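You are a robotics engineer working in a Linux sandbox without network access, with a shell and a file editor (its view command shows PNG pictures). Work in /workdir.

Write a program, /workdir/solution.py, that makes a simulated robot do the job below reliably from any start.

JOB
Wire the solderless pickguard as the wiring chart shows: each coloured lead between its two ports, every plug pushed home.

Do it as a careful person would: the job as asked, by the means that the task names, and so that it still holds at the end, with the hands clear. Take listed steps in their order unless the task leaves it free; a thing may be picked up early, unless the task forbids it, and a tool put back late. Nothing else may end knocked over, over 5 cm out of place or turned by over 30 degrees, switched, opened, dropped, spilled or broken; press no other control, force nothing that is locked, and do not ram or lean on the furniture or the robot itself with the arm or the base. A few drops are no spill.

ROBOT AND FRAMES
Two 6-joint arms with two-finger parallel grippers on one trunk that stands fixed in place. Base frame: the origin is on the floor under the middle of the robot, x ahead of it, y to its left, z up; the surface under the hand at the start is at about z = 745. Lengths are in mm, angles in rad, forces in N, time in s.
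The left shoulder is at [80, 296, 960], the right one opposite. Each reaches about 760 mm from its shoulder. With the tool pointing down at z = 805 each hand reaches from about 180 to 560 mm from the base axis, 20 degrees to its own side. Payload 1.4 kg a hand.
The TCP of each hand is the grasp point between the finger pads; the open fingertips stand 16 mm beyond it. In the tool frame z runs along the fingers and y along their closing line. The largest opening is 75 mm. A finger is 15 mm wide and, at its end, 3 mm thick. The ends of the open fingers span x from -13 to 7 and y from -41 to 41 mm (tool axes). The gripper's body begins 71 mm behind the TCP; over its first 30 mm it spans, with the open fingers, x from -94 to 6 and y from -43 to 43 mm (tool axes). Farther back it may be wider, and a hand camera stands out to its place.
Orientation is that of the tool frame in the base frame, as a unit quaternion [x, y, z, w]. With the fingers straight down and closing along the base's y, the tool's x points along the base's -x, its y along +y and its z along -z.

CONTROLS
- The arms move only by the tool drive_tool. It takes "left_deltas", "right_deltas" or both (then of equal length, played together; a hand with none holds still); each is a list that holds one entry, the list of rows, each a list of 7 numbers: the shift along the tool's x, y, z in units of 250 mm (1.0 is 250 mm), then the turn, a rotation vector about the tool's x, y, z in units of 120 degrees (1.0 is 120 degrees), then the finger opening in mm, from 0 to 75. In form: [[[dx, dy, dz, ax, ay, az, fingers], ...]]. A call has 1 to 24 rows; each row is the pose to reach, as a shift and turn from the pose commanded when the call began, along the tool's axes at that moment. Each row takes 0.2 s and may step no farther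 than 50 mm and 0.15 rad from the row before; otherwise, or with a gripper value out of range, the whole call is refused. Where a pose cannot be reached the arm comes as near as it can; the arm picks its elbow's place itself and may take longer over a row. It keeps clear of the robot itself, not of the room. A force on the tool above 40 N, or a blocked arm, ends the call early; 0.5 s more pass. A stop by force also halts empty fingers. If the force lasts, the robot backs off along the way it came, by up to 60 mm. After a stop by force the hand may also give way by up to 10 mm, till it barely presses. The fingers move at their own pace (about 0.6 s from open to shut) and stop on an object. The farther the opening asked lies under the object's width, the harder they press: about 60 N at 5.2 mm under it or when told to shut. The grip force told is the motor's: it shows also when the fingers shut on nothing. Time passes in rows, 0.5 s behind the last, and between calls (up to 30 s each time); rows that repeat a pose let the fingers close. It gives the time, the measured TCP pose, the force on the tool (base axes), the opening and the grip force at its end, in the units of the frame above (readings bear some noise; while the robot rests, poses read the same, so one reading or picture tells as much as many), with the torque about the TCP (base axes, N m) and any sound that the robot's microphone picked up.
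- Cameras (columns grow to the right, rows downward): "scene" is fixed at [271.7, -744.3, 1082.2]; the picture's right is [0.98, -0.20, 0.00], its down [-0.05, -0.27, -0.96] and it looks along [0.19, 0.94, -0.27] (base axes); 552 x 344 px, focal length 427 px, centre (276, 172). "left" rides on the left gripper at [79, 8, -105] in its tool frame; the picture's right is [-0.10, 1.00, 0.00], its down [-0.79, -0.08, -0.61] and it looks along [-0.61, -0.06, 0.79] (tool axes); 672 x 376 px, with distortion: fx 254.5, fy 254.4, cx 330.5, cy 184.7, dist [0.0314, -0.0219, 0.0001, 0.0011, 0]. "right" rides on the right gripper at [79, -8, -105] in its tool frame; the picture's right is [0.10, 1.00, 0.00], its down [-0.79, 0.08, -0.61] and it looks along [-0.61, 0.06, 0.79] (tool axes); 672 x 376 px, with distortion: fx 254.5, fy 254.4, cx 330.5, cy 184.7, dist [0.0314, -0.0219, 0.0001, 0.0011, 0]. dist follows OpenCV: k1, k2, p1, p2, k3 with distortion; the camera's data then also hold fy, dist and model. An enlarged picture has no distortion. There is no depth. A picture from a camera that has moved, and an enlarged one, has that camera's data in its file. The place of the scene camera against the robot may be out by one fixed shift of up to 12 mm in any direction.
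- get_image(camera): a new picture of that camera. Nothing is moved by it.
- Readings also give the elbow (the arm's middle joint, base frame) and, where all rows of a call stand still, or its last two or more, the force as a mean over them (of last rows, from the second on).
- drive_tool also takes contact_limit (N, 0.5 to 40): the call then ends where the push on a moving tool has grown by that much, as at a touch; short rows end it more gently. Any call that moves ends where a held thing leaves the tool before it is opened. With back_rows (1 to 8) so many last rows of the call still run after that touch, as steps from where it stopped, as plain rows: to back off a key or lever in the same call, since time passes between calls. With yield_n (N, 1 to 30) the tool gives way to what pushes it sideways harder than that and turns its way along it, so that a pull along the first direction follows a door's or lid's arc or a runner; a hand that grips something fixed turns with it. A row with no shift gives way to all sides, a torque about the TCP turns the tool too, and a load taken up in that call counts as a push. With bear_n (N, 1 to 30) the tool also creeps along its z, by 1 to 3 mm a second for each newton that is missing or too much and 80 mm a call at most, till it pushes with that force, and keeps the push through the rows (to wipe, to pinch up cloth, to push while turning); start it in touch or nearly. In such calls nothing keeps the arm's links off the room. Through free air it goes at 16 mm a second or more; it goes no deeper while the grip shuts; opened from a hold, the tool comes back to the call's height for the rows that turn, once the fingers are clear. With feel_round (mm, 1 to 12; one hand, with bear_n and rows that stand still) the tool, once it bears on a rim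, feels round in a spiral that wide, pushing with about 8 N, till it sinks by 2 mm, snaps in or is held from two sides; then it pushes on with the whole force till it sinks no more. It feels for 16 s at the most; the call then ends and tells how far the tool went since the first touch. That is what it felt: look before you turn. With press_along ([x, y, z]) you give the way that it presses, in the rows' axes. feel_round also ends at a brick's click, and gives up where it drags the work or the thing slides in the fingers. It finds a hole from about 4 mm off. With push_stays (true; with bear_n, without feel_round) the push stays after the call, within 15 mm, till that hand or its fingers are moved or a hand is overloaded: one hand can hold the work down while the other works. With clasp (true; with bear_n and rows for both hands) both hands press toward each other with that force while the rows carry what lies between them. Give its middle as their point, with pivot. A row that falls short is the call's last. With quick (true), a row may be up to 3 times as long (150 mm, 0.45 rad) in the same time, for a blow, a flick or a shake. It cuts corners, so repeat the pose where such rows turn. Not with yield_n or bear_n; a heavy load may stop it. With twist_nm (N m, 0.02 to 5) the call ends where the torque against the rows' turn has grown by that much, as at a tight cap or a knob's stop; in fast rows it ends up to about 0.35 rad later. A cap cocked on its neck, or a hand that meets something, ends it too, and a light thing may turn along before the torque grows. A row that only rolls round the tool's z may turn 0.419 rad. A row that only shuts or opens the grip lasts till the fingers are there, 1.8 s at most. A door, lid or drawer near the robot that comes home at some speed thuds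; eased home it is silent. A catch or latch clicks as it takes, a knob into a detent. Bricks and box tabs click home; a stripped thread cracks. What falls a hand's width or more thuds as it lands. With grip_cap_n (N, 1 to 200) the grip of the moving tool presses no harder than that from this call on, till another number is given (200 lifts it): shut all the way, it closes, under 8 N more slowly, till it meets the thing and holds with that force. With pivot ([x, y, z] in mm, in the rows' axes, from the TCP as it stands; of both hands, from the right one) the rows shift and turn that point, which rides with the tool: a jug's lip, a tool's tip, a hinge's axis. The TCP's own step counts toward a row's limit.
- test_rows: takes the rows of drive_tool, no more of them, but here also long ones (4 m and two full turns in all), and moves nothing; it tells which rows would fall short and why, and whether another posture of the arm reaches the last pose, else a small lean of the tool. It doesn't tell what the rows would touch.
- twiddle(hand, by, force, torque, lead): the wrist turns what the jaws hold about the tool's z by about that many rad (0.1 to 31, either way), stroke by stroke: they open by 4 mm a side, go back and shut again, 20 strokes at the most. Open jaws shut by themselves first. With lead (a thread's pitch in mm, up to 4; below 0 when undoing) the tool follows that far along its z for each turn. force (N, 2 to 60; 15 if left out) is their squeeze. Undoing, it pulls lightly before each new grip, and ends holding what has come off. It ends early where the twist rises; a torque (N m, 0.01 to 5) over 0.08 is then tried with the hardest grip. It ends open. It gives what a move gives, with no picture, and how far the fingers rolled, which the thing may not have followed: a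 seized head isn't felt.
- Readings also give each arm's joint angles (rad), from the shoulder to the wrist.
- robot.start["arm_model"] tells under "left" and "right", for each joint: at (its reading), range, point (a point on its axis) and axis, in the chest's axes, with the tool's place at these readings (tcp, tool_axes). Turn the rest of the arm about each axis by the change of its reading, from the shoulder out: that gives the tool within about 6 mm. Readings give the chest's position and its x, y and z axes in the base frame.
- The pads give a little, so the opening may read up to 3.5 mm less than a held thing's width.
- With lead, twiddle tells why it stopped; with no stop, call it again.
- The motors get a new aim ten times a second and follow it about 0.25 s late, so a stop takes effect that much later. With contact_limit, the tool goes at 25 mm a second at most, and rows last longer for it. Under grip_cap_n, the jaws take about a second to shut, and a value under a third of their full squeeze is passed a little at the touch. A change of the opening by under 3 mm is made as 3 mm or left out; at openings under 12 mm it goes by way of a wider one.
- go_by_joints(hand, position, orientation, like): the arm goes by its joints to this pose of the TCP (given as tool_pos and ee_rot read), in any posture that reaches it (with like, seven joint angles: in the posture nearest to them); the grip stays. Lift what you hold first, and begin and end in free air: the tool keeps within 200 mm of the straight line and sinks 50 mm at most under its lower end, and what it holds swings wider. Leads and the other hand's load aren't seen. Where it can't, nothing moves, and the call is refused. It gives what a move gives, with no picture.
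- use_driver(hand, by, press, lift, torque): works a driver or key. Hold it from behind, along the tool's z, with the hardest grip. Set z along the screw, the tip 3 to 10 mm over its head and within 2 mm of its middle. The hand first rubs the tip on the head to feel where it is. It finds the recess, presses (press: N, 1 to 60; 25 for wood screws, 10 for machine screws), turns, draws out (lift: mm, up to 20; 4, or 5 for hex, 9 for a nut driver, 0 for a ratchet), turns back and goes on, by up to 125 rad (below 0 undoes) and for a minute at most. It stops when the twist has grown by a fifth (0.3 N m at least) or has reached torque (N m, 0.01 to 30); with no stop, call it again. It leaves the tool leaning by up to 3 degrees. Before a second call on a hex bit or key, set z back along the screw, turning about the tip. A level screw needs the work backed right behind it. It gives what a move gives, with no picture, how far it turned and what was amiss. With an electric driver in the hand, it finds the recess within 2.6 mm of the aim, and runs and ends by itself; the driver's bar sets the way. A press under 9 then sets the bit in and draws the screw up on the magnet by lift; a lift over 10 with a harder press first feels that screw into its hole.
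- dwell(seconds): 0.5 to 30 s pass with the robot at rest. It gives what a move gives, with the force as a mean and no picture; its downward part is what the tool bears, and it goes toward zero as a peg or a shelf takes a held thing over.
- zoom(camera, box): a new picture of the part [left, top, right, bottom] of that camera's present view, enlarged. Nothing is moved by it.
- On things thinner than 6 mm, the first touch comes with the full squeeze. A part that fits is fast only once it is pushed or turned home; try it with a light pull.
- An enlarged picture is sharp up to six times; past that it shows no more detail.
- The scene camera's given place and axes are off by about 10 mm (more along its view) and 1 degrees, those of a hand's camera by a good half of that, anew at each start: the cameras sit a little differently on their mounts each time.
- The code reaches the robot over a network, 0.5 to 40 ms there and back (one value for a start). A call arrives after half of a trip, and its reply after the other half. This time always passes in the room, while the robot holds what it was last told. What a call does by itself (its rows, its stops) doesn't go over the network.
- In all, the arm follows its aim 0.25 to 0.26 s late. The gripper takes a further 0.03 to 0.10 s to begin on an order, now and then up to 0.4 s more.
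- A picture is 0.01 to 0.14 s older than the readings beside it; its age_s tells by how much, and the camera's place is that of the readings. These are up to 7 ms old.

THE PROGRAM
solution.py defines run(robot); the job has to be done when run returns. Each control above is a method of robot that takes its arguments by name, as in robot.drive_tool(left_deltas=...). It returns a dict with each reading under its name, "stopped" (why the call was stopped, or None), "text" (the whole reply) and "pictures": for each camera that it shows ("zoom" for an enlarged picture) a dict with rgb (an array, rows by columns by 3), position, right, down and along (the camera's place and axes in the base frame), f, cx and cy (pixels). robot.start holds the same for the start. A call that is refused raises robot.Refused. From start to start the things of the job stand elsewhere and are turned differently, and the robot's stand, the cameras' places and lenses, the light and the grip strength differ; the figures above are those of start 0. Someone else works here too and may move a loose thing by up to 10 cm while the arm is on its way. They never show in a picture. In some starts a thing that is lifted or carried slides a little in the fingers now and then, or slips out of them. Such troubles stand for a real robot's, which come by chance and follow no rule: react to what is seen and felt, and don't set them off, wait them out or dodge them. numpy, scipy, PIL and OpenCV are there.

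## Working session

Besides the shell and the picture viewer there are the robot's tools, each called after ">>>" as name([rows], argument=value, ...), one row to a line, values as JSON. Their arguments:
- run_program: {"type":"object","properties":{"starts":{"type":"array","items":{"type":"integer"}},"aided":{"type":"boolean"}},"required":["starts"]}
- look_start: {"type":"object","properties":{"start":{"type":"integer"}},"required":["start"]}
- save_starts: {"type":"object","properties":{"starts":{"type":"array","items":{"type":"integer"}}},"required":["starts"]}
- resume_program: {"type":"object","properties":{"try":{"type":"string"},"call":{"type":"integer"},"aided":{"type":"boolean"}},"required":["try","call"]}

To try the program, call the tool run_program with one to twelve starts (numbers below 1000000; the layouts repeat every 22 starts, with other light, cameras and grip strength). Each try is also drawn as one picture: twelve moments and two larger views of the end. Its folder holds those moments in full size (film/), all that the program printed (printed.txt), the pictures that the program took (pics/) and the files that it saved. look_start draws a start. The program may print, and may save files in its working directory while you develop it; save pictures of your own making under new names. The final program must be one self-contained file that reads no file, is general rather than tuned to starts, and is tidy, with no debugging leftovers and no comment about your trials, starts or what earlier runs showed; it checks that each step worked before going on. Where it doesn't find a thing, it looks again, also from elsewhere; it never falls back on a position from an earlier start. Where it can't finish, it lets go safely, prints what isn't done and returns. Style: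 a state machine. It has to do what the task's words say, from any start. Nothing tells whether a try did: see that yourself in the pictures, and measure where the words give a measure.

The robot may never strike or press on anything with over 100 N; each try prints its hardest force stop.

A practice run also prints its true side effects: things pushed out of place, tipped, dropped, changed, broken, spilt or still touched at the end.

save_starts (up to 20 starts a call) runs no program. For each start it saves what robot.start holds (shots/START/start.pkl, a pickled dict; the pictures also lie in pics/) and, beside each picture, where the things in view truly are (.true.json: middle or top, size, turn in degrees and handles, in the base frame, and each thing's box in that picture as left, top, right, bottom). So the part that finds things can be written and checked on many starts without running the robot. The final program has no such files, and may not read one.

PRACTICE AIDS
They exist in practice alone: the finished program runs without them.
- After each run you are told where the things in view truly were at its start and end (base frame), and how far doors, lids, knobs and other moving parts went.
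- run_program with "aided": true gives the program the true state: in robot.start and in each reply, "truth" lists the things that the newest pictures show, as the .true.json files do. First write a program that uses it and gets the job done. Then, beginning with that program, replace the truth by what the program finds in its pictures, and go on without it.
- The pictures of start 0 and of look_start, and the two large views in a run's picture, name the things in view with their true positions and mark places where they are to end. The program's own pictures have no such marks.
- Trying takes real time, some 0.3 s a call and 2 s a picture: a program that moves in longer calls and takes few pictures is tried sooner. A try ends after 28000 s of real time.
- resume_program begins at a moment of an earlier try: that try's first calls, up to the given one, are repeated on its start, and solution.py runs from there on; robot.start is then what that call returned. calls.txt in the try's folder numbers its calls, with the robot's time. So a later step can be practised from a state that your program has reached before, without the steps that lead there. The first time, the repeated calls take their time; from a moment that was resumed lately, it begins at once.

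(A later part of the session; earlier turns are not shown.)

```bash
cd /workdir/dev; cat hand.py bench.py
```

```text
from vision import *

# ---------------------------------------------------------------------------
# One arm with its gripper and camera
# ---------------------------------------------------------------------------


class Trouble(Exception):
    """A step did not work."""


def pointing(place, lean=0.0, yaw=0.0):
    """The tool frame with the fingers down, leaning away from the robot by `lean` degrees."""
    return shift(*place) @ turn("z", yaw) @ turn("y", 180 - lean)


def play(moves, **options):
    """Play a row for each aim in `moves`, a list of aims for each hand."""
    lead = next(iter(moves))
    lead.sounds = ""
    for first in range(0, len(moves[lead]), 24):
        parts = {hand: aims[first:first + 24] for hand, aims in moves.items()}
        rows = {f"{hand.name}_deltas": [[hand.row(aim) for aim in part]] for hand, part in parts.items()}
        reply = lead.robot.drive_tool(**rows, **options)
        for hand in lead.bench.hands:
            hand.take(reply)
        lead.sounds += " ".join(line for line in reply["text"].split("\n") if line.startswith("heard"))
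        for hand, part in parts.items():
            hand.aim = hand.read.copy() if reply["stopped"] else part[-1]
        lead.bench.note('drive', lead, reply=reply)  # DEV
        if reply["stopped"]:
            raise Trouble(f"the {lead.name} hand was stopped: {reply['stopped']}")


def rows_through(moves, pace):
    """Fill in rows between the aims, as many for each hand."""
    rows = {hand: [] for hand in moves}
    for aims in zip(*moves.values()):
        starts = [rows[hand][-1] if rows[hand] else hand.aim for hand in moves]
        steps = np.array([untwist(inv(start) @ aim) for start, aim in zip(starts, aims)])
        n = int((np.linalg.norm(steps.reshape(-1, 2, 3), axis=2) / (pace, 0.11)).max()) + 1
        for hand, start, aim in zip(moves, starts, aims):
            rows[hand] += [blend(start, aim, (k + 1) / n) for k in range(n)]
    return rows


def go_together(moves, pace=25.0, **options):
    """Take one hand or both through free air along poses."""
    play(rows_through({hand: [hand.aim_for(pose) for pose in poses] for hand, poses in moves.items()}, pace), **options)
    for hand in moves:
        hand.note_lag(0.4)
        hand.creeps = 0


class Hand:
    """Frames are in the board's frame, except `read` and `aim`, which are the robot's own figures."""

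    MAX_LAG = np.array([10, 10, 10, 0.05, 0.05, 0.05])
    NOISE = np.array([0.8, 0.8, 0.8, 0.0044, 0.0044, 0.0044])
    PLAY = np.array([0.01, 0.004, 0.004, 0.008, 0.018, 0.018])

    def __init__(self, robot, name, bench):
        self.robot, self.name, self.bench = robot, name, bench
        self.side = 1 if name == "left" else -1
        self.chain = Chain(robot.start["arm_model"][name], robot.start)
        self.take(robot.start)
        self.aim, self.opening, self.lag, self.creeps = self.read.copy(), 75.0, np.zeros(6), 0
        self.given_mount = self.mount = inv(self.read) @ Shot(robot.start["pictures"][name]).read
        self.fixes, self.fault_sizes, self.latest = [], np.zeros(30), (np.zeros(3), np.zeros(6))
        self.plug, self.hold, self.square = None, None, False
        self.wide, self.close, self.sounds = None, None, ""

    @property
    def other(self):
        return next(hand for hand in self.bench.hands if hand is not self)

    def take(self, reply):
        get = lambda key: reply[f"{self.name}_{key}"]
        self.read = frame(Rot.from_quat(get("ee_rot")).as_matrix(), get("tool_pos"))
        self.width, self.force = get("gripper_width"), np.array(get("wrist_force"))
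        self.joints = np.array(get("joint angles"))[self.chain.used]

    # The readings are some millimetres and degrees out. Each fix by the camera tells by how much.
    # The arm's faults are estimated from all fixes, and what they leave unexplained holds near the last one.

    def error(self, read, q):
        at, rest = self.latest
        return twist(self.chain.faults(q) @ self.fault_sizes + rest * np.exp(-np.sum((read[:3, 3] - at) ** 2) / 70 ** 2))

    def learn(self, pose, keep=True):
        at, faults = self.read[:3, 3].copy(), self.chain.faults(self.joints)
        error = untwist(inv(self.bench.base @ self.read) @ pose)
        if keep:
            self.fixes = [fix for fix in self.fixes if np.linalg.norm(fix[0] - at) > 12]
            self.fixes.append((at, faults / self.NOISE[:, None], error / self.NOISE))
            A, b = np.vstack([fix[1] for fix in self.fixes]), np.hstack([fix[2] for fix in self.fixes])
            weight = np.ones(len(b))
            for _ in range(3):
                self.fault_sizes = np.linalg.solve((A.T * weight) @ A + np.eye(A.shape[1]), (A.T * weight) @ b)
                weight = 1 / (1 + ((A @ self.fault_sizes - b) / 3) ** 2)
        self.latest = at, error - faults @ self.fault_sizes

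    @property
    def pose(self):
        return self.bench.base @ self.read @ self.error(self.read, self.joints)

    def reading_for(self, pose):
        plain, q = inv(self.bench.base) @ pose, self.joints
        read = plain @ inv(self.error(self.read, q))
        for _ in range(2):
            q = self.chain.inverse(read, q)[0]
            read = plain @ inv(self.error(read, q))
        return read

    def room(self, pose):
        return self.chain.room(self.reading_for(pose), self.joints)

    # Moving. The soft joints come to rest short of their aim, by `lag`.

    def aim_for(self, pose):
        return self.reading_for(pose) @ twist(self.lag)

    def note_lag(self, gain):
        self.lag += gain * np.clip(untwist(inv(self.read) @ self.aim) - self.lag, -self.MAX_LAG, self.MAX_LAG)

    def row(self, aim):
        step = untwist(inv(self.aim) @ aim) / ([250] * 3 + [2 * np.pi / 3] * 3)
        return [*map(float, step), self.opening]

    def go(self, poses, opening=None, pace=25.0, **options):
        self.opening = self.opening if opening is None else float(opening)
        go_together({self: poses}, pace, **options)

    def go_base(self, poses, opening=None, pace=40.0):
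        self.go([self.bench.base @ pose for pose in poses], opening, pace)

    def grip(self, opening):
        self.opening = float(opening)
        play({self: [self.aim] * 3})

    def upward(self, mm):
        """The shift that takes an aim up by so much."""
        return shift(*(self.read[:3, :3] @ self.pose[2, :3] * mm))

    def rise(self, mm, pace=2.0):
        play(rows_through({self: [self.upward(mm) @ self.aim]}, pace))

    def creep(self, pose, beyond=0.0):
        """Come down to a pose close by, and `beyond` it, with the play of each joint always taken up the same way."""
        aim = self.aim_for(pose)
        q = self.chain.inverse(aim, self.joints)[0]
        J = self.chain.forward(q)[1]
        lift = np.linalg.lstsq(J, (0, 0, 6, 0, 0, 0), rcond=None)[0].clip(-0.05, 0.05)
        back = lift + self.PLAY * (1, *np.sign(lift[1:4]), -np.sign(J[:3, 0] @ J[:3, 4]), 1)
        near = [aim @ inv(self.chain.forward(q)[0]) @ self.chain.forward(q + k * back)[0] for k in (1, 0.7, 0.45, 0.25, 0.1, 0)]
        down = [self.upward(-mm) @ aim for mm in np.linspace(0, beyond, int(np.ceil(beyond / 1.5)) + 1)[1:]]
        play({self: rows_through({self: near[:1]}, 8)[self] + near + down})
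        if not beyond:
            self.creeps += 1
            self.note_lag(1 / min(self.creeps, 5))

    # Looking

    def shot(self, point=None, zoom=1.0):
        """A picture, enlarged about a point given in the tool's frame."""
        box = np.array([0, 0, 672, 376])
        if point is not None:
            seen, half = apply(inv(self.mount), point), np.array([336, 189]) / zoom
            middle = np.clip(seen[:2] / seen[2] * 254.5 + (330.5, 184.7), half, box[2:] - half)
            box = np.r_[middle - half, middle + half]
        picture = self.robot.zoom(camera=self.name, box=[int(v) for v in box])["pictures"]["zoom"]
        shot = Shot(picture)
        shot.picture = picture  # DEV
        return self.mask(shot)

    def mask(self, shot, margin=1.2):
        """Mark where the grippers hide the view; the margin is in mm at the fingertips."""
        hulls = [apply(inv(self.mount), hull) for hull in hand_hulls(self.width)]
        beside = inv(self.pose @ self.mount) @ self.other.pose
        if np.linalg.norm(beside[:3, 3]) < 260:
            hulls += [hull for hull in (apply(beside, h) for h in hand_hulls(self.other.width)) if hull[:, 2].min() > 10]
        shot.covered = shot.silhouette(hulls, margin * shot.f / 145)
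        return shot

    def calibrate(self):
        """Find the camera's place on the gripper from the look of the fingertips."""
        shot, edges, fits = self.shot((0, 0, 8), 2.2), finger_edges(self.width), []
        shot.covered[:] = 0
        for depth in range(-18, 19, 6):
            start = self.given_mount @ shift(0, 0, depth)
            start = slid(start, shot, Trace(shot, edges, start).best_shift(shot.f * 0.1), 140 - depth)
            fits.append(Fit([shot], lambda eye: edges, self.given_mount, doubt(np.eye(4), 10, 0.7), (6, 4, 3, 2, 2), start))
        best = max(fits, key=lambda fit: fit.good)
        self.bench.note('calibrate', self, fit=best)  # DEV
        self.mount = best.camera
        return best.share

    def fit_board(self, prior, information, reach, step, variants):
        """The best fit of the board to the wide picture, searched within `reach` pixels of each variant of the prior."""
        starts = []
        for camera in (prior @ variant for variant in variants):
            trace = Trace(self.wide, self.bench.edges(camera[:3, 3]), camera)
            if len(trace) < 60:
                raise Trouble(f"the {self.name} camera does not face the board")
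            score, pixels = trace.match(reach, step)
            starts.append((score, slid(camera, self.wide, pixels, np.median(trace.edges.point[:, 2]))))
        fits = [Fit([self.wide], self.bench.edges, prior, information, (7, 5, 4, 3, 2, 2), start)
                for _, start in sorted(starts, key=lambda item: -item[0])[:4]]
        return max(fits, key=lambda fit: fit.share)

    def fix(self, close=None, keep=True):
        """Find the tool's pose from a picture of the board; with `close`, also from an enlarged one about that point."""
        self.wide, prior = self.shot(), self.pose @ self.mount
        information = doubt(inv(self.mount), 4, 1.5)
        fit = self.fit_board(prior, information, 8, 1, [np.eye(4)])
        if fit.share < 0.62:
            information = doubt(inv(self.mount), 15, 4)
            variants = [shift(0, 0, depth) @ turn("z", roll) for depth in (-15, 0, 15) for roll in (-4, 0, 4)]
            fit = max(fit, self.fit_board(prior, information, 45, 3, variants), key=lambda fit: fit.share)
        if fit.share < 0.48:
            self.bench.note('lost', self, fit=fit)  # DEV
            raise Trouble(f"the {self.name} camera does not recognise the board")
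        if close is not None:
            self.close = self.shot(close, 5.5)
            fit = Fit([self.wide, self.close], self.bench.edges, prior, information, (4, 3, 2, 2), fit.camera)
        self.bench.note('fix', self, fit=fit, prior=prior, close=close)  # DEV
        self.learn(fit.camera @ inv(self.mount), keep)
from hand import *

# ---------------------------------------------------------------------------
# What is known of the bench
# ---------------------------------------------------------------------------


class Plug:
    """`facing` is 1 where the cord leaves along the board's x, and -1 where it leaves against it."""

    def __init__(self, colour, facing, hole=None):
        self.colour, self.facing, self.hole = colour, facing, hole

    def frame_in(self, hole, height=0.0):
        return shift(*(HOLES[hole] + height * UP)) @ turn("z", 90 - 90 * self.facing)


class Bench:
    def __init__(self):
        self.base = np.eye(4)
        self.hands, self.plugs = [], []
        self.fixed_edges, self.fixed_boxes = board_model()
        self.plug_edges = Edges.box((-5, 5, -6, 6, 0, BODY), ANY, 2.0, 1.0)
        self.note = lambda *a, **k: None  # DEV

    def plug_in(self, hole):
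        return next((plug for plug in self.plugs if plug.hole == hole), None)

    def partner(self, plug):
        return next(other for other in self.plugs if other.colour == plug.colour and other is not plug)

    def boxes(self):
        plugs = [np.repeat(HOLES[plug.hole], 2) + (-5, 5, -6, 6, 0, BODY) for plug in self.plugs if plug.hole]
        return np.vstack([self.fixed_boxes, *plugs])

    def edges(self, eye):
        """The edges that show from a place."""
        plugs = [self.plug_edges.moved(shift(*HOLES[plug.hole])) for plug in self.plugs if plug.hole]
        edges = Edges.join([self.fixed_edges, *plugs]).seen_from(eye)
        surface = edges.point + unit(edges.out) * (edges.round[:, None] + 0.2)
        return edges[~behind(surface, eye, self.boxes())]

    def clear_height(self, places, reach=14.0):
        """The top of whatever stands within `reach` of each place."""
        boxes, xy = self.boxes(), np.asarray(places)[:, None, :2]
        gap = np.linalg.norm(np.maximum(0, np.maximum(boxes[:, [0, 2]] - xy, xy - boxes[:, [1, 3]])), axis=2)
        return np.where(gap < reach, boxes[:, 5], 0).max(1)


def board_candidates(shot):
    """Likely frames of the board in the base frame, from the pattern of its green circuit boards."""
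    cell, level = 3.0, 745 + DECK
    x, y = np.mgrid[100:760:cell, -450:450:cell]
    seen = apply(inv(shot.read), np.stack([x, y, np.full_like(x, level)], -1))
    pixels = shot.project(seen)
    rgb = shot.sample(shot.smooth, pixels) / np.median(shot.smooth.max(2))
    visible = shot.inside(pixels) & (seen[..., 2] > 50) & (shot.sample(shot.covered, pixels) == 0)
    green = np.clip(((rgb[..., 1] - rgb[..., 0]) / (rgb.sum(2) + 0.15) - 0.02) * 12, 0, 1)
    evidence = np.where(visible, green - 0.3, 0).astype(np.float32)
    found = []
    for yaw in range(-24, 25, 4):
        grid = np.mgrid[-60:61, -60:61].transpose(1, 2, 0) * cell @ turn("z", yaw)[:2, :2]
        u, v = grid[..., 0], grid[..., 1]
        pattern = np.any([(u > a) & (u < b) & (v > c) & (v < d) for a, b, c, d in CIRCUIT_BOARDS], 0).astype(np.float32)
        pattern -= 0.7 * cv2.GaussianBlur(pattern, (0, 0), 5)
        score = cv2.filter2D(evidence, -1, pattern, borderType=cv2.BORDER_CONSTANT)
        at = np.unravel_index(score.argmax(), score.shape)
        found.append((score[at], shift(x[at], y[at], level - DECK) @ turn("z", yaw)))
    return [board for _, board in sorted(found, key=lambda item: -item[0])[:3]]


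def find_board(shot, bench):
    """The best fit of the board's edges to a picture taken from above."""
    fits = []
    for board in board_candidates(shot):
        for rise in (-14, 0, 14):
            camera = inv(board) @ shot.read
            middle = apply(inv(camera), (-45, -20, DECK))
            camera = camera @ shift(*(-unit(middle) * rise))
            trace = Trace(shot, bench.edges(camera[:3, 3]), camera)
            if len(trace) > 300:
                start = slid(camera, shot, trace.best_shift(7), middle[2])
                fits.append(Fit([shot], bench.edges, camera, doubt(shift(*middle), 15, 5), (7, 6, 5, 4, 3, 3, 2, 2), start))
                if fits[-1].share > 0.66:
                    return fits[-1]
    return max(fits, key=lambda fit: fit.good, default=None)
```

```bash
cd /workdir/dev; cat skills.py pair.py
```

```text
from bench import *

# ---------------------------------------------------------------------------
# Moving one plug from hole to hole
# ---------------------------------------------------------------------------

OPEN = 24.0
TRAVEL = 140.0
PADS = np.array([0.5, 0.0, 10.5])
NOSE_VIEW = (2, 0, 20)
HOVER = 3.5
TRIALS = ((0.4, 0), (0.4, 0), (0.4, 0), (1.3, 0), (-0.6, 0), (0.4, 0.7), (0.4, -0.7), (2.0, 0), (-1.5, 0))


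def grasp_pose(place, lean, height=0.0):
    """The tool frame that holds an upright plug standing at a place."""
    return pointing(place + (10.5 + height) * UP, lean) @ shift(*-PADS)


def holds_plug(hand):
    return 9.0 < hand.width < 12.2


def raised(pose):
    """A pose lifted to the height for travel; the hand leans more, as its wrist needs that."""
    rise = max(0, TRAVEL - pose[2, 3])
    return shift(0, 0, rise) @ pose @ turn("y", -min(12, rise / 6))


def resting_pose(hand):
    return hand.bench.base @ pointing((290, 330 * hand.side, 990), 20)


def rest(hand):
    """Take an empty hand up and out of the other's way."""
    if np.linalg.norm((hand.pose - resting_pose(hand))[:3, 3]) > 40:
        hand.go([raised(hand.pose), resting_pose(hand)], pace=40)


def travel(hand, goal, opening=None):
    """Take the empty hand up, across and down to a pose."""
    rest(hand.other)
    start = hand.pose
    if np.linalg.norm(goal[:2, 3] - start[:2, 3]) > 8:
        hand.go([raised(start), raised(goal)], opening, pace=35)
        hand.fix()
    hand.go([goal], opening)


def sight_standing(hand, plug):
    """The frame of a plug in its hole, from the last enlarged picture; None if it is not there."""
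    camera, fits = hand.pose @ hand.mount, []
    loose = plug.hole in RACK_HOLES
    for yaw in (0, -18, 18) if loose else (0,):
        prior = inv(plug.frame_in(plug.hole) @ turn("z", yaw)) @ camera
        information = doubt(inv(prior), (1.2, 1.2, 0.4) if loose else 0.5, (4, 4, 10) if loose else 2)
        fits.append(Fit([hand.close], standing_plug, prior, information, (14, 10, 6, 4, 3, 2, 2)))
    best = max(fits, key=lambda fit: fit.good)
    hand.bench.note('standing', hand, fit=best, plug=plug, frame=camera @ inv(best.camera))  # DEV
    return camera @ inv(best.camera) if best.share > 0.3 else None


def sight_held(hand):
    """Fit the held plug to the last enlarged picture. How far its nose is from the camera does not show, and is kept."""
    prior = inv(hand.hold) @ hand.mount
    nose = apply(inv(prior), -NOSE * UP)
    across = unit(np.cross(prior[1, :3], nose))
    pivot = frame(np.c_[across, np.cross(unit(nose), across), unit(nose)], nose)
    information = doubt(pivot, (1.0, 0.3, 0.01), (0.3, 0.7, 0.3))
    fit = Fit([hand.mask(hand.close, 0)], held_plug, prior, information, (10, 7, 5, 3, 2, 2))
    hand.bench.note('held', hand, fit=fit, frame=hand.mount @ inv(fit.camera))  # DEV
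    hand.hold = hand.mount @ inv(fit.camera)


def squared(hold):
    """A plug's frame in the tool's frame as the flat pads leave it."""
    up = unit(hold[:3, 2] * (1, 0, 1))
    side = np.array([0, np.sign(hold[1, 1]), 0])
    return frame(np.c_[np.cross(side, up), side, up], hold[:3, 3] * (1, 0, 1))


def pick(hand, plug, lean):
    """Grip a plug and draw it out of its hole. Tells whether it stood there."""
    place = HOLES[plug.hole]
    travel(hand, grasp_pose(place, lean, 20), OPEN)
    hand.fix(apply(inv(hand.pose), place + 9 * UP))
    standing = sight_standing(hand, plug)
    if standing is None:
        plug.hole = None
        return False
    goal = grasp_pose(standing[:3, 3], lean)
    for _ in range(5):
        hand.creep(goal)
        hand.fix()
        if (np.abs(goal[:3, 3] - hand.pose[:3, 3]) < (1.4, 2.0, 1.0)).all():
            break
    hand.grip(0)
    if not holds_plug(hand):
        raise Trouble(f"the fingers did not close on the {plug.colour} plug")
    hand.hold = squared(inv(hand.pose) @ frame(plug.frame_in(plug.hole)[:3, :3], standing[:3, 3]))
    hand.plug, hand.square = plug, plug.facing > 0
    for rise in (17, 6, 6) if plug.hole in PORTS else (11,):
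        hand.rise(rise, pace=3)
        if "pop" in hand.sounds:
            break
    plug.hole = None
    hand.fix(NOSE_VIEW)
    sight_held(hand)
    return True


def carry_path(bench, start, goal):
    """Places for a held plug on its way, with its nose clear of all that stands there."""
    n = int(np.linalg.norm((goal - start)[:2]) / 8) + 2
    places = np.linspace(start, goal, n)
    need = bench.clear_height(places) + NOSE + 8
    apart = np.linalg.norm(places[:, None, :2] - places[:, :2], axis=2)
    places[:, 2] = np.maximum(places[:, 2], (need - 1.0 * apart).max(1))
    return [*places, goal]


def carry(hand, hole):
    """Bring the held plug over a hole."""
    goal = hand.plug.frame_in(hole, NOSE + 10)
    path = carry_path(hand.bench, (hand.pose @ hand.hold)[:3, 3], goal[:3, 3])
    hand.go([frame(goal[:3, :3], place) @ inv(hand.hold) for place in path], pace=12)
    hand.fix()


def nose_from(hand, hole):
    """Where the tip of the held plug's nose is, from the mouth of a hole."""
    return apply(hand.pose @ hand.hold, -NOSE * UP) - HOLES[hole]


def push_in(hand, hole, offset):
    """Line the nose up with a port and push. Tells whether the plug snapped home."""
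    over = lambda: shift(*offset, 0) @ hand.plug.frame_in(hole, NOSE + HOVER) @ inv(hand.hold)
    for _ in range(4):
        hand.creep(over())
        hand.fix(NOSE_VIEW)
        sight_held(hand)
        hand.bench.note('line', hand, miss=nose_from(hand, hole), F=hand.force)  # DEV
        if np.abs(nose_from(hand, hole) - (*offset, HOVER)).max() < 2.5:
            break
    while hand.creeps < 3:
        hand.creep(over())
        hand.bench.note('line', hand, miss=nose_from(hand, hole))  # DEV
    free, depth = hand.force[2], 14
    hand.creep(over(), HOVER + depth)
    while "snap" not in hand.sounds and hand.force[2] - free < 25 and depth < 33:
        hand.rise(-3, pace=1.5)
        depth += 3
    snapped = "snap" in hand.sounds
    hand.bench.note('push', hand, depth=depth, force=hand.force[2] - free, snapped=snapped)  # DEV
    hand.rise(depth - (NOSE + 2 if snapped else 4), pace=4)
    return snapped


def insert(hand, hole):
    """Push the held plug home in a port."""
    for offset in TRIALS:
        snapped = push_in(hand, hole, offset)
        hand.fix(NOSE_VIEW, keep=False)
        sight_held(hand)
        hand.bench.note('sunk', hand, nose=nose_from(hand, hole), F=hand.force)  # DEV
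        if snapped:
            hand.plug.hole = hole
            return
        height = nose_from(hand, hole)[2]
        if abs(height) < 3:
            sight = unit(apply(hand.hold, -NOSE * UP) - hand.mount[:3, 3])
            hand.hold = shift(*(sight * -height / (hand.pose[2, :3] @ sight) * 0.5)) @ hand.hold
        hand.rise(12, pace=4)
    raise Trouble(f"the {hand.plug.colour} plug does not go into {hole}")


def let_go(hand):
    hand.grip(OPEN)
    hand.plug = None


def seat(hand, hole):
    """Put the held plug into a port and take the hand off it."""
    carry(hand, hole)
    insert(hand, hole)
    let_go(hand)
    hand.rise(26, pace=8)
from skills import *

# ---------------------------------------------------------------------------
# Taking both plugs of a lead, one in each hand
# ---------------------------------------------------------------------------

BEND = 21.0
APART = 104.0


def upright_hold(lean):
    """A plug's frame in the tool's frame, with its cord leading away from the camera."""
    return inv(grasp_pose(np.zeros(3), lean))


def hanging_from(held):
    """The frame of the plug that hangs from a held one. Its top turns to where the cord leaves."""
    bend, out = np.arccos(-held[2, 0]), unit(held[:3, 0] * (1, 1, 0))
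    boot = apply(held, BOOT) + 2 * BEND * np.sin(bend / 2) * out - (CORD - 2 * BEND * (1 - np.cos(bend / 2))) * UP
    R = np.c_[UP, np.cross(out, UP), out]
    return frame(R, boot - R @ BOOT)


def lift_clear(hand, centre=None):
    """Raise the held plug, in an arc about the other end of its cord if that is known, till that end hangs free."""
    start = hand.pose
    boot = apply(start @ hand.hold, BOOT)
    if centre is None:
        steps = [max(0, 200 - boot[2]) * k / 5 * UP for k in range(1, 6)]
    else:
        out = unit((boot - centre) * (1, 1, 0))
        steps = [centre + radius * (np.cos(a * DEGREE) * out + np.sin(a * DEGREE) * UP) - boot
                 for a, radius in ((15, 141), (30, 138), (45, 136), (62, 135), (70, 175))]
    poses = [shift(*step) @ start @ turn("y", -3 * k) for k, step in enumerate(steps)]
    hand.go(poses, pace=12)
    hand.go([shift(0, 0, 70) @ poses[-1] @ turn("y", -15)], pace=20)


def present(holder):
    """Hold the lead high, so that the top of the hanging plug faces the other hand."""
    s = holder.side
    pose = pointing((0, 0, 0), 78) @ turn("z", -78 * s * np.sign(holder.hold[0, 0]))
    back = -(pose @ holder.hold)[:3, 0]
    heading = 58 * s - np.degrees(np.arctan2(back[1], back[0]))
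    holder.go_base([shift(460, 150 * s, 1320) @ turn("z", heading) @ pose], pace=25)


def hanging_plug(eye):
    """The edges that show of a plug with the first piece of its cord."""
    side = unit(np.cross((1, 0, 0), eye - BOOT))
    cord = [Edges.line(BOOT + (3, 0, 0), BOOT + (13, 0, 0), s * side, ANY, 0.6, radius=1.1) for s in (-1, 1)]
    return Edges.join([free_plug(eye), *cord])


def sight_hanging(hand, expected, reach, turns=(0,)):
    """The frame, in the tool's frame, of a hanging plug within `reach` mm of where it is expected; or None."""
    middle = apply(expected, (0, 0, 7))
    depth = apply(inv(hand.mount), middle)[2]
    shot = hand.shot(middle, np.clip(0.72 * depth / (reach + 14), 2, 5.5))
    pixel, starts = shot.f / depth, []
    for degrees in turns:
        for scale in (0.88, 1.0, 1.13) if reach > 15 else (1.0,):
            camera = inv(expected @ shift(*BOOT) @ turn("x", degrees) @ shift(*-BOOT)) @ hand.mount
            camera = camera @ shift(*(apply(inv(camera), (0, 0, 7)) * (1 - scale)))
            trace = Trace(shot, hanging_plug(camera[:3, 3])[::2], camera)
            if len(trace) > 20:
                score, pixels = trace.match(reach * pixel, round(0.9 * pixel))
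                starts.append((score, slid(camera, shot, pixels, depth * scale)))
    fits = []
    for _, start in sorted(starts, key=lambda item: -item[0])[:4]:
        information = doubt(inv(start) @ shift(0, 0, 7), 12, (15, 6, 6))
        fits.append(Fit([shot], hanging_plug, start, information, (10, 8, 6, 4, 3, 2, 2)))
    best = max(fits, key=lambda fit: fit.good, default=None)
    if best is not None:  # DEV
        hand.bench.note('hanging', hand, fit=best, frame=hand.mount @ inv(best.camera), expected=expected)  # DEV
    return hand.mount @ inv(best.camera) if best is not None and best.share > 0.45 else None


def catch(hand, plug, hanging, lean):
    """Grip the plug that hangs at about the given frame, from its top."""
    wanted = upright_hold(lean)
    hand.go([hanging @ inv(wanted) @ shift(0, 0, -70)], 50, pace=40)
    seen = sight_hanging(hand, inv(hand.pose) @ hanging, 32, range(-60, 61, 20))
    for attempt in range(7):
        if seen is None:
            raise Trouble(f"the {plug.colour} plug is not seen hanging from its cord")
        miss = apply(seen, 10.5 * UP) - PADS
        if (np.abs(miss) < (2.0, 3.0, 1.3)).all():
            break
        hanging = hand.pose @ seen
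        if attempt < 2:
            hand.go([hanging @ inv(wanted) @ shift(0, 0, -30 * (attempt == 0))], 36, pace=12)
        else:
            hand.creep(hand.pose @ shift(*miss))
        seen = sight_hanging(hand, inv(hand.pose) @ hanging, 10)
    hand.grip(0)
    if seen is None or not holds_plug(hand):
        raise Trouble(f"the fingers did not close on the hanging {plug.colour} plug")
    hand.plug, hand.hold, hand.square, plug.facing = plug, squared(seen), True, 1
    hand.close = hand.shot(NOSE_VIEW, 5.5)
    sight_held(hand)


def part_hands(holder, catcher):
    """Take the hands from one above the other to side by side."""
    s, base = holder.side, holder.bench.base
    go_together({holder: [base @ pointing((460, 135 * s, 1220), 65, -25 * s) @ turn("z", 10 * s)],
                 catcher: [base @ pointing((460, 40 * s, 1160), 85, 40 * s)]})


def bring_down(first, hole):
    """Take both plugs down to the board: the first hand's over the hole, the other's beside it."""
    second = first.other
    for height, above, tilt in ((75, 5, 12), (24, 26, 0)):
        places = {first: HOLES[hole] + height * UP, second: HOLES[hole] + (0, APART * second.side, height + above)}
        tilts = {first: tilt, second: 32 - tilt / 2}
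        go_together({hand: [shift(*places[hand]) @ turn("x", -tilts[hand] * hand.side) @ inv(hand.hold)] for hand in places})
        if tilt:
            second.fix()
        first.fix()
```

```bash
cd /workdir/dev; cat plan.py machine.py devlog.py; cat ../tmp/pl2.py ../tmp/col2.py
```

```text
import heapq
from functools import lru_cache
from pair import *

# ---------------------------------------------------------------------------
# Planning. Where a hand cannot reach a port, it puts its plug into a free one
# for the time being, and the plugs are then moved on one at a time.
# ---------------------------------------------------------------------------

CHART = {
    "white": ("NECK", "SELECTOR N"), "yellow": ("MIDDLE", "SELECTOR M"), "red": ("BRIDGE", "SELECTOR B"),
    "blue": ("SELECTOR OUT", "VOLUME IN"), "green": ("VOLUME TONE", "TREBLE IN"), "orange": ("TREBLE OUT", "BASS"),
    "purple": ("VOLUME OUT", "JACK SIG"), "black": ("BATTERY", "JACK 9V"),
}
LEANS, CATCH_LEAN = (12, 16, 20, 24, 28, 32), 24
UNDER = {"red": ("MIDDLE",), "blue": ("BRIDGE",), "green": ("VOLUME IN", "VOLUME OUT"), "purple": ("BATTERY",)}


def least_lean(hand, place):
    """The least lean with which a hand works at a place; None if it is out of reach."""
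    for lean in LEANS:
        if all(hand.room(shift(5, 0, 0) @ grasp_pose(place, lean, height)) > 0.1 for height in (30, 0)):
            return lean
    return None


@lru_cache(None)
def spans(a, b):
    """Whether the cord is long enough for plugs in two ports, with a loop that turns it back."""
    offset, radius = HOLES[a] - HOLES[b], 9.0
    across = abs(offset[1]) - 2 * radius
    return np.hypot(offset[0], across) + radius * (np.pi if across > 0 else 4.5) < CORD - 8


class Planner:
    def __init__(self, bench):
        self.hands, self.to_base = bench.hands, inv(bench.base)
        self.lean = {(hand, port): least_lean(hand, HOLES[port]) for hand in self.hands for port in PORTS}

    def leftward(self, place):
        return apply(self.to_base, place)[1]

    @lru_cache(None)
    def mover(self, a, b):
        """The lean and the hand that take a plug from one port to another; None if neither hand can."""
        options = [(max(self.lean[hand, a], self.lean[hand, b]), hand) for hand in self.hands
                   if self.lean[hand, a] and self.lean[hand, b]]
        side = self.leftward((HOLES[a] + HOLES[b]) / 2)
        return min(options, key=lambda option: (option[0], -option[1].side * side), default=None)

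    @lru_cache(None)
    def walks(self, goal, taken, covered):
        """For each pair of ports that a lead's plugs may stand in: the cost of going on to the goal, and the next pair."""
        best, queue = {}, [(0.0, goal, goal), (0.0, goal[::-1], goal)]
        free = [port for port in PORTS if port not in taken]
        while queue:
            cost, pair, after = heapq.heappop(queue)
            if pair in best:
                continue
            best[pair] = cost, after
            for k in (0, 1):
                moved, fixed = pair[k], pair[1 - k]
                for port in free:
                    before = (fixed, port) if k else (port, fixed)
                    if before not in best and port not in pair and spans(port, fixed) and self.mover(port, moved):
                        crosses = (PORTS[port][1] > PORTS[fixed][1]) != (PORTS[moved][1] > PORTS[fixed][1])
                        step = 1 + 0.6 * crosses + 3 * (moved in covered) + self.mover(port, moved)[0] / 100
                        heapq.heappush(queue, (cost + step, before, pair))
        return best

    def first_ports(self, colour, taken, covered):
        """The cost of wiring a lead, and the ports that the left and the right hand put its plugs into first."""
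        options = [(99.0, None)]
        for pair, (cost, _) in self.walks(CHART[colour], taken, covered).items():
            leans = [self.lean[hand, port] for hand, port in zip(self.hands, pair)]
            if all(lean and lean <= CATCH_LEAN for lean in leans):
                crosses = PORTS[pair[0]][1] < PORTS[pair[1]][1]
                options.append((cost + 0.6 * crosses + 3 * len(covered & set(pair)) + sum(leans) / 100, pair))
        return min(options, key=lambda option: option[0])

    @lru_cache(None)
    def order(self, colours):
        """The least cost of wiring the leads of these colours after all others, and the order for it."""
        done = set(CHART) - colours
        taken = frozenset(port for colour in done for port in CHART[colour])
        covered = frozenset(port for colour in done for port in UNDER.get(colour, ()))
        options = []
        for colour in colours:
            later, rest_of_order = self.order(colours - {colour})
            options.append((round(self.first_ports(colour, taken, covered)[0] + later, 3), [colour, *rest_of_order]))
        return min(options, default=(0.0, []))
from collections import Counter
from enum import Enum
from plan import *

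# ---------------------------------------------------------------------------
# The state machine
# ---------------------------------------------------------------------------

State = Enum("State", "SURVEY CHOOSE TAKE CATCH LOWER SEAT WALK CHECK RECOVER DONE")
MAX_SETBACKS = 7


class Job:
    """Each state is the method of its name, and returns the next state."""

    def __init__(self, robot):
        self.robot, self.bench = robot, Bench()
        self.hands = self.bench.hands = [Hand(robot, name, self.bench) for name in ("left", "right")]
        self.planner, self.order, self.colour, self.targets, self.first = None, [], None, {}, None
        self.setbacks = Counter()

    def run(self):
        state = State.SURVEY
        while state is not State.DONE:
            self.bench.note('state', job=self, state=state)  # DEV
            try:
                state = getattr(self, state.name.lower())()
            except (Trouble, self.robot.Refused) as trouble:
                print(f"{state.name}: {trouble}")
                self.bench.note('trouble', job=self, trouble=trouble)  # DEV
                state = State.RECOVER

    @property
    def lead(self):
        return [plug for plug in self.bench.plugs if plug.colour == self.colour]

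    def wired(self, colour):
        return {plug.hole for plug in self.bench.plugs if plug.colour == colour} == set(CHART[colour])

    def obstacles(self):
        """The ports that other leads stand in, and those that their cords may lie on."""
        others = [plug for plug in self.bench.plugs if plug.colour != self.colour and plug.hole in PORTS]
        return frozenset(plug.hole for plug in others), frozenset(port for plug in others for port in UNDER.get(plug.colour, ()))

    def survey(self):
        go_together({hand: [pointing((290, 330 * hand.side, 990), 20)] for hand in self.hands}, pace=40)
        for hand in self.hands:
            hand.calibrate()
        go_together({hand: [pointing((320, 125 * hand.side, 975), 5)] for hand in self.hands}, pace=40)
        fits = [find_board(hand.mask(hand.shot(), 3), self.bench) for hand in self.hands]
        boards = [hand.read @ hand.mount @ inv(fit.camera) for hand, fit in zip(self.hands, fits)]
        middle = blend(*boards, 0.5)
        self.bench.base = inv(shift(*middle[:3, 3]) @ turn("z", np.arctan2(middle[1, 0], middle[0, 0]) / DEGREE))
        for hand, fit in zip(self.hands, fits):
            self.bench.note('board', hand, fit=fit)  # DEV
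            hand.learn(fit.camera @ inv(hand.mount))
            hand.close = hand.shot(apply(inv(hand.pose), (0, 262 * hand.side, 20)), 3)
            self.bench.note('rack', hand, pics=[hand.close.picture['index']], camera=fit.camera)  # DEV
        for colour, y in zip("yellow blue white red orange black green purple".split(), RACK_ROWS):
            self.bench.plugs += [Plug(colour, 1, f"rack -80 {y:+d}"), Plug(colour, -1, f"rack +80 {y:+d}")]
        self.planner = Planner(self.bench)
        self.order = self.planner.order(frozenset(CHART))[1]
        return State.CHOOSE

    def choose(self):
        todo = [colour for colour in self.order if not self.wired(colour) and self.setbacks[colour] < MAX_SETBACKS]
        if not todo:
            return State.CHECK
        self.colour = todo[0]
        if all(plug.hole in PORTS for plug in self.lead):
            return State.WALK
        ports = self.planner.first_ports(self.colour, *self.obstacles())[1]
        if ports is None:
            raise Trouble(f"the ports of the {self.colour} lead are out of reach")
        self.targets = dict(zip(self.hands, ports))
        return State.TAKE

    def lean_for(self, hand):
        return self.planner.lean[hand, self.targets[hand]]

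    def take(self):
        plug, partner = sorted(self.lead, key=lambda plug: (plug.hole is None, plug.facing < 0))
        if plug.hole is None:
            raise Trouble(f"the {self.colour} lead is loose")
        place = HOLES[plug.hole]
        side = self.planner.leftward(place)
        lean, hand = min(((least_lean(hand, place) or 99, hand) for hand in self.hands), key=lambda o: (o[0], -o[1].side * side))
        if not pick(hand, plug, max(lean, self.lean_for(hand))):
            return State.TAKE
        centre = apply(partner.frame_in(partner.hole), BOOT) if partner.hole else None
        partner.hole = None
        lift_clear(hand, centre)
        return State.CATCH

    def catch(self):
        holder = next(hand for hand in self.hands if hand.plug)
        catcher = holder.other
        present(holder)
        hanging = shift(0, 0, 5) @ hanging_from(holder.pose @ holder.hold)
        catch(catcher, self.bench.partner(holder.plug), hanging, self.lean_for(catcher))
        part_hands(holder, catcher)
        if holder.square:
            return State.LOWER
        holder.go_base([pointing((450, 135 * holder.side, 1110), 50, -15 * holder.side)])
        let_go(holder)
        rest(holder)
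        return State.CATCH

    def lower(self):
        off_middle = lambda hand: abs(self.planner.leftward(HOLES[self.targets[hand]]) - hand.side * APART / 2)
        self.first = min(self.hands, key=off_middle)
        bring_down(self.first, self.targets[self.first])
        return State.SEAT

    def seat(self):
        hand = self.first if self.first.plug else self.first.other
        if not hand.other.plug:
            rest(hand.other)
            hand.fix()
        seat(hand, self.targets[hand])
        return State.SEAT if hand.other.plug else State.CHOOSE

    def walk(self):
        ports = tuple(plug.hole for plug in self.lead)
        after = self.planner.walks(CHART[self.colour], *self.obstacles())[ports][1]
        plug, goal = next((plug, goal) for plug, goal in zip(self.lead, after) if plug.hole != goal)
        lean, self.first = self.planner.mover(plug.hole, goal)
        self.targets[self.first] = goal
        if pick(self.first, plug, lean):
            seat(self.first, goal)
        return State.CHOOSE

    def check(self):
        for hand in self.hands:
            rest(hand)
        return State.DONE

    def recover(self):
        return State.DONE


def run(robot):
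    Job(robot).run()
"""development logging"""
import machine
from machine import *
import pickle,time,traceback
np.set_printoptions(precision=2,suppress=True,linewidth=220)
class Spy:
    def __init__(s,robot): s.r=robot; s.start=robot.start; s.Refused=robot.Refused; s.n=0; s.z=-1; s.last=robot.start
    def __getattr__(s,k):
        f=getattr(s.r,k)
        def g(**kw):
            r=f(**kw); s.n+=1; s.lastany=r; s.last=r if 't' in r else s.last
            if k=='zoom': s.z+=1; r['pictures']['zoom']['index']=s.z
            return r
        return g
def snapshot(job):
    hs=[{k:(job.bench.plugs.index(v) if k=='plug' and v else v) for k,v in vars(h).items() if k not in('robot','bench','wide','close')} for h in job.hands]
    return dict(hands=hs,base=job.bench.base,plugs=[dict(vars(p)) for p in job.bench.plugs],order=job.order,colour=job.colour,targets={h.name:t for h,t in job.targets.items()},first=job.first and job.first.name,setbacks=job.setbacks.copy(),lean=job.planner and {(h.name,p):l for (h,p),l in job.planner.lean.items()})
def restore(job,s):
    b=job.bench; b.base=s['base']; b.plugs=[]
    for d in s['plugs']: p=Plug(d['colour'],d['facing']); vars(p).update(d); b.plugs.append(p)
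    N={h.name:h for h in job.hands}
    for h,d in zip(job.hands,s['hands']):
        vars(h).update(d); h.sounds=''; h.plug=None if d['plug'] is None else b.plugs[d['plug']]
    job.order,job.colour,job.setbacks=s['order'],s['colour'],s['setbacks']; job.targets={N[k]:v for k,v in s['targets'].items()}; job.first=N.get(s['first'])
    job.planner=Planner(b); job.planner.lean={(N[h],p):l for (h,p),l in s['lean'].items()}
class Log:
    def __init__(s,spy,hook=None): s.spy=spy; s.ev=[]; s.f=open('notes.txt','w'); s.hook=hook; s.snaps={}; s.t0=time.time(); s.c0=time.process_time()
    def say(s,*a): print(f"{s.spy.n} t{s.spy.last['t']}",*a,file=s.f,flush=True)
    def __call__(s,kind,hand=None,**k):
        if kind in('state','trouble'):
            job=k['job']; s.snaps[s.spy.n]=pickle.dumps((snapshot(job),k['state'].name if kind=='state' else 'RECOVER'))
            if kind=='state': s.say('=====',k['state'].name,job.colour,list(job.targets.values()),'real %.0f cpu %.0f'%(time.time()-s.t0,time.process_time()-s.c0))
            else: s.say('!!!!! TROUBLE',k['trouble'])
            if s.hook: s.hook(kind,job,k.get('state'))
            return
        e=dict(kind=kind,n=s.spy.n); fit=k.pop('fit',None); plug=k.pop('plug',None)
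        if hand is not None: e.update(hand=hand.name,mount=hand.mount,width=hand.width,read=hand.read,joints=hand.joints,pose=hand.pose,plugs=[(p.colour,p.facing,p.hole) for p in hand.bench.plugs])
        if fit is not None: e.update(camera=fit.camera,share=fit.share,count=fit.count,pics=[t.shot.picture.get('index') for t in getattr(fit,'traces',[])])
        if plug is not None: e['plug']=(plug.colour,plug.facing,plug.hole)
        h=hand.name[0] if hand else ''
        if kind=='drive':
            ex=[l for l in k['reply']['text'].split('\n') if not l.startswith(('left_','right_','chest','t:','left joints','right joints'))]
            if ex or k['reply']['stopped']: s.say(h,'drive',ex,k['reply']['stopped'],'F',hand.force,'w',hand.width)
            return
        e.update(k); s.ev.append(e)
        if kind=='fix':
            T=fit.camera@inv(hand.mount); P=k['prior']@inv(hand.mount)
            s.say(h,'  fix',T[:3,3],'jump',T[:3,3]-P[:3,3],'%.1f deg share %.2f'%(angle(T,P),fit.share),fit.count,e['pics'],'w',hand.width)
        elif 'frame' in k:
            F=k['frame']; s.say(h,'   ',kind,e.get('plug',''),F[:3,3],'up',np.degrees(F[:3,2][:2]),'yaw %.0f'%np.degrees(np.arctan2(F[1,0],F[0,0])),'share %.2f'%fit.share,fit.count,e['pics'])
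        elif fit is not None: s.say(h,kind,fit.camera[:3,3],'share %.2f'%fit.share,fit.count,e['pics'])
        else: s.say(h,'    ',kind,*[f'{a}={np.round(b,2) if isinstance(b,(float,np.ndarray)) else b}' for a,b in k.items() if a!='camera'])
    def save(s): pickle.dump(s.ev,open('log.pkl','wb')); pickle.dump(s.snaps,open('snaps.pkl','wb'))
def launch(robot,hook=None,resume=None,body=None,state=None):
    """resume=(run folder prefix, call number as in notes.txt)"""
    import glob
    spy=Spy(robot); first=None
    if resume:
        snap,first=pickle.loads(pickle.load(open(glob.glob(f'/workdir/runs/{resume[0]}*')[0]+'/snaps.pkl','rb'))[resume[1]])
        spy.start=dict(pickle.load(open('/workdir/shots/0/start.pkl','rb'))); spy.n=resume[1]; spy.last=robot.start if 't' in robot.start else {'t':0}
    job=Job(spy); log=job.bench.note=Log(spy,hook)
    if resume: restore(job,snap); first=State[state or first]; job.survey=lambda: first
    try:
        if body: body(job)
        else: job.run()
    except StopIteration: pass
    finally: log.say('END real %.0f cpu %.0f'%(time.time()-log.t0,time.process_time()-log.c0)); log.save()
    return job
def overview(job,y=0,x=-60,z=150,hand=None):
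    hand=hand or job.hands[int(job.planner.leftward((x,y,0))<0)]
    travel(hand,pointing((x,y,z),20),75); s=hand.shot((20,0,90),2); job.bench.note('OVERVIEW',hand,pics=[s.picture['index']])
def scene(job,p,zoom=3):
    c=job.robot.start['pictures']['scene']; bench=job.bench
    d=apply(inv(bench.base),p)-c['position'];u=c['cx']+c['f']*d@c['right']/(d@c['along']);v=c['cy']+c['f']*d@c['down']/(d@c['along']);w,h=276/zoom,172/zoom
    u=np.clip(u,w,552-w);v=np.clip(v,h,344-h)
    r=job.robot.zoom(camera='scene',box=[int(u-w),int(v-h),int(u+w),int(v+h)]); bench.note.say('SCENE',r['pictures']['zoom']['index']); return r
import sys,pickle,time; sys.path.insert(0,'/workdir/dev')
import plan
from plan import *
class Rb: start=pickle.load(open('shots/0/start.pkl','rb'))
if len(sys.argv)>1: plan.CATCH_LEAN=int(sys.argv[1])
for x,y in ((420,45),(470,-5),(470,45),(470,-105),(420,-105),(370,45),(470,-55),(370,-55),(420,95),(470,95)):
    b=Bench(); b.base=inv(shift(x,y,739)); b.hands=[Hand(Rb,n,b) for n in('left','right')]
    t=time.time(); P=Planner(b); t1=time.time()
    c,o=P.order(frozenset(CHART)); print(x,y,'%.1f'%c,'%.1f %.1f s'%(t1-t,time.time()-t1))
    taken=frozenset();cov=frozenset();out=[]
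    for col in o:
        _,p=P.first_ports(col,taken,cov); s=col+' '
        if p is None: s+='NONE'
        else:
            s+='/'.join(f'{a}@{P.lean[h,a]}' for h,a in zip(b.hands,p))
            while set(p)!=set(CHART[col]):
                n=P.walks(CHART[col],taken,cov)[p][1]; k=int(n[0]==p[0]); l,h=P.mover(p[k],n[k]); s+=f' [{p[k]}>{n[k]} {h.name[0]}{l}]'; p=n
        out.append(s); taken|=set(CHART[col]); cov|=set(plan.UNDER.get(col,()))
    print('    ','\n     '.join(x for x in out if '[' in x or 'NONE' in x)); print('    ',o)
import sys,time; sys.path.insert(0,'/workdir/dev')
from bench import *
import pickle
np.set_printoptions(precision=2,suppress=True,linewidth=220)
cols="yellow blue white red orange black green purple".split(); D={}
def colour_at(sh,cam,pts):
    seen=apply(inv(cam),pts); px=sh.project(seen); ok=sh.inside(px)&(seen[:,2]>30); ok[ok]=sh.sample(sh.covered,px[ok][None])[0]==0 if ok.any() else False
    return np.median(sh.sample(sh.smooth,px[ok][None])[0],0) if ok.mean()>.3 else None
for s,h,cam,cov in pickle.load(open('tmp/startcams.pkl','rb')):
    sh=Shot(pickle.load(open(f'shots/{s}/start.pkl','rb'))['pictures'][h]); sh.covered=cov
    white=colour_at(sh,cam,np.array([HOLES[p]+(dx,dy,0) for p in PORTS for dx,dy in((0,6.3),(0,-6.3),(5,0),(-5,0))]))
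    g=np.mgrid[-2:3:2,-2:3:2,7:14:3].reshape(3,-1).T
    for c,y in zip(cols,RACK_ROWS):
        for x in(-80,80):
            v=colour_at(sh,cam,g+(x,y,14))
            if v is not None: D.setdefault(c,[]).append(v/white)
            v=colour_at(sh,cam,g+(x*.7,y+19*np.sign(262-abs(y))*np.sign(y),4))
            if v is not None: D.setdefault('wood',[]).append(v/white)
    print(s,h,white,end='; ')
print()
for c,v in D.items():
    v=np.array(v); ch=v/v.sum(1,keepdims=True); L=np.log(v.mean(1)); print(c,len(v),'rgb',np.median(v,0),'chroma',np.median(ch,0),ch.std(0),'L %.2f %.2f'%(np.median(L),L.std()),'range',ch.min(0),ch.max(0))
```

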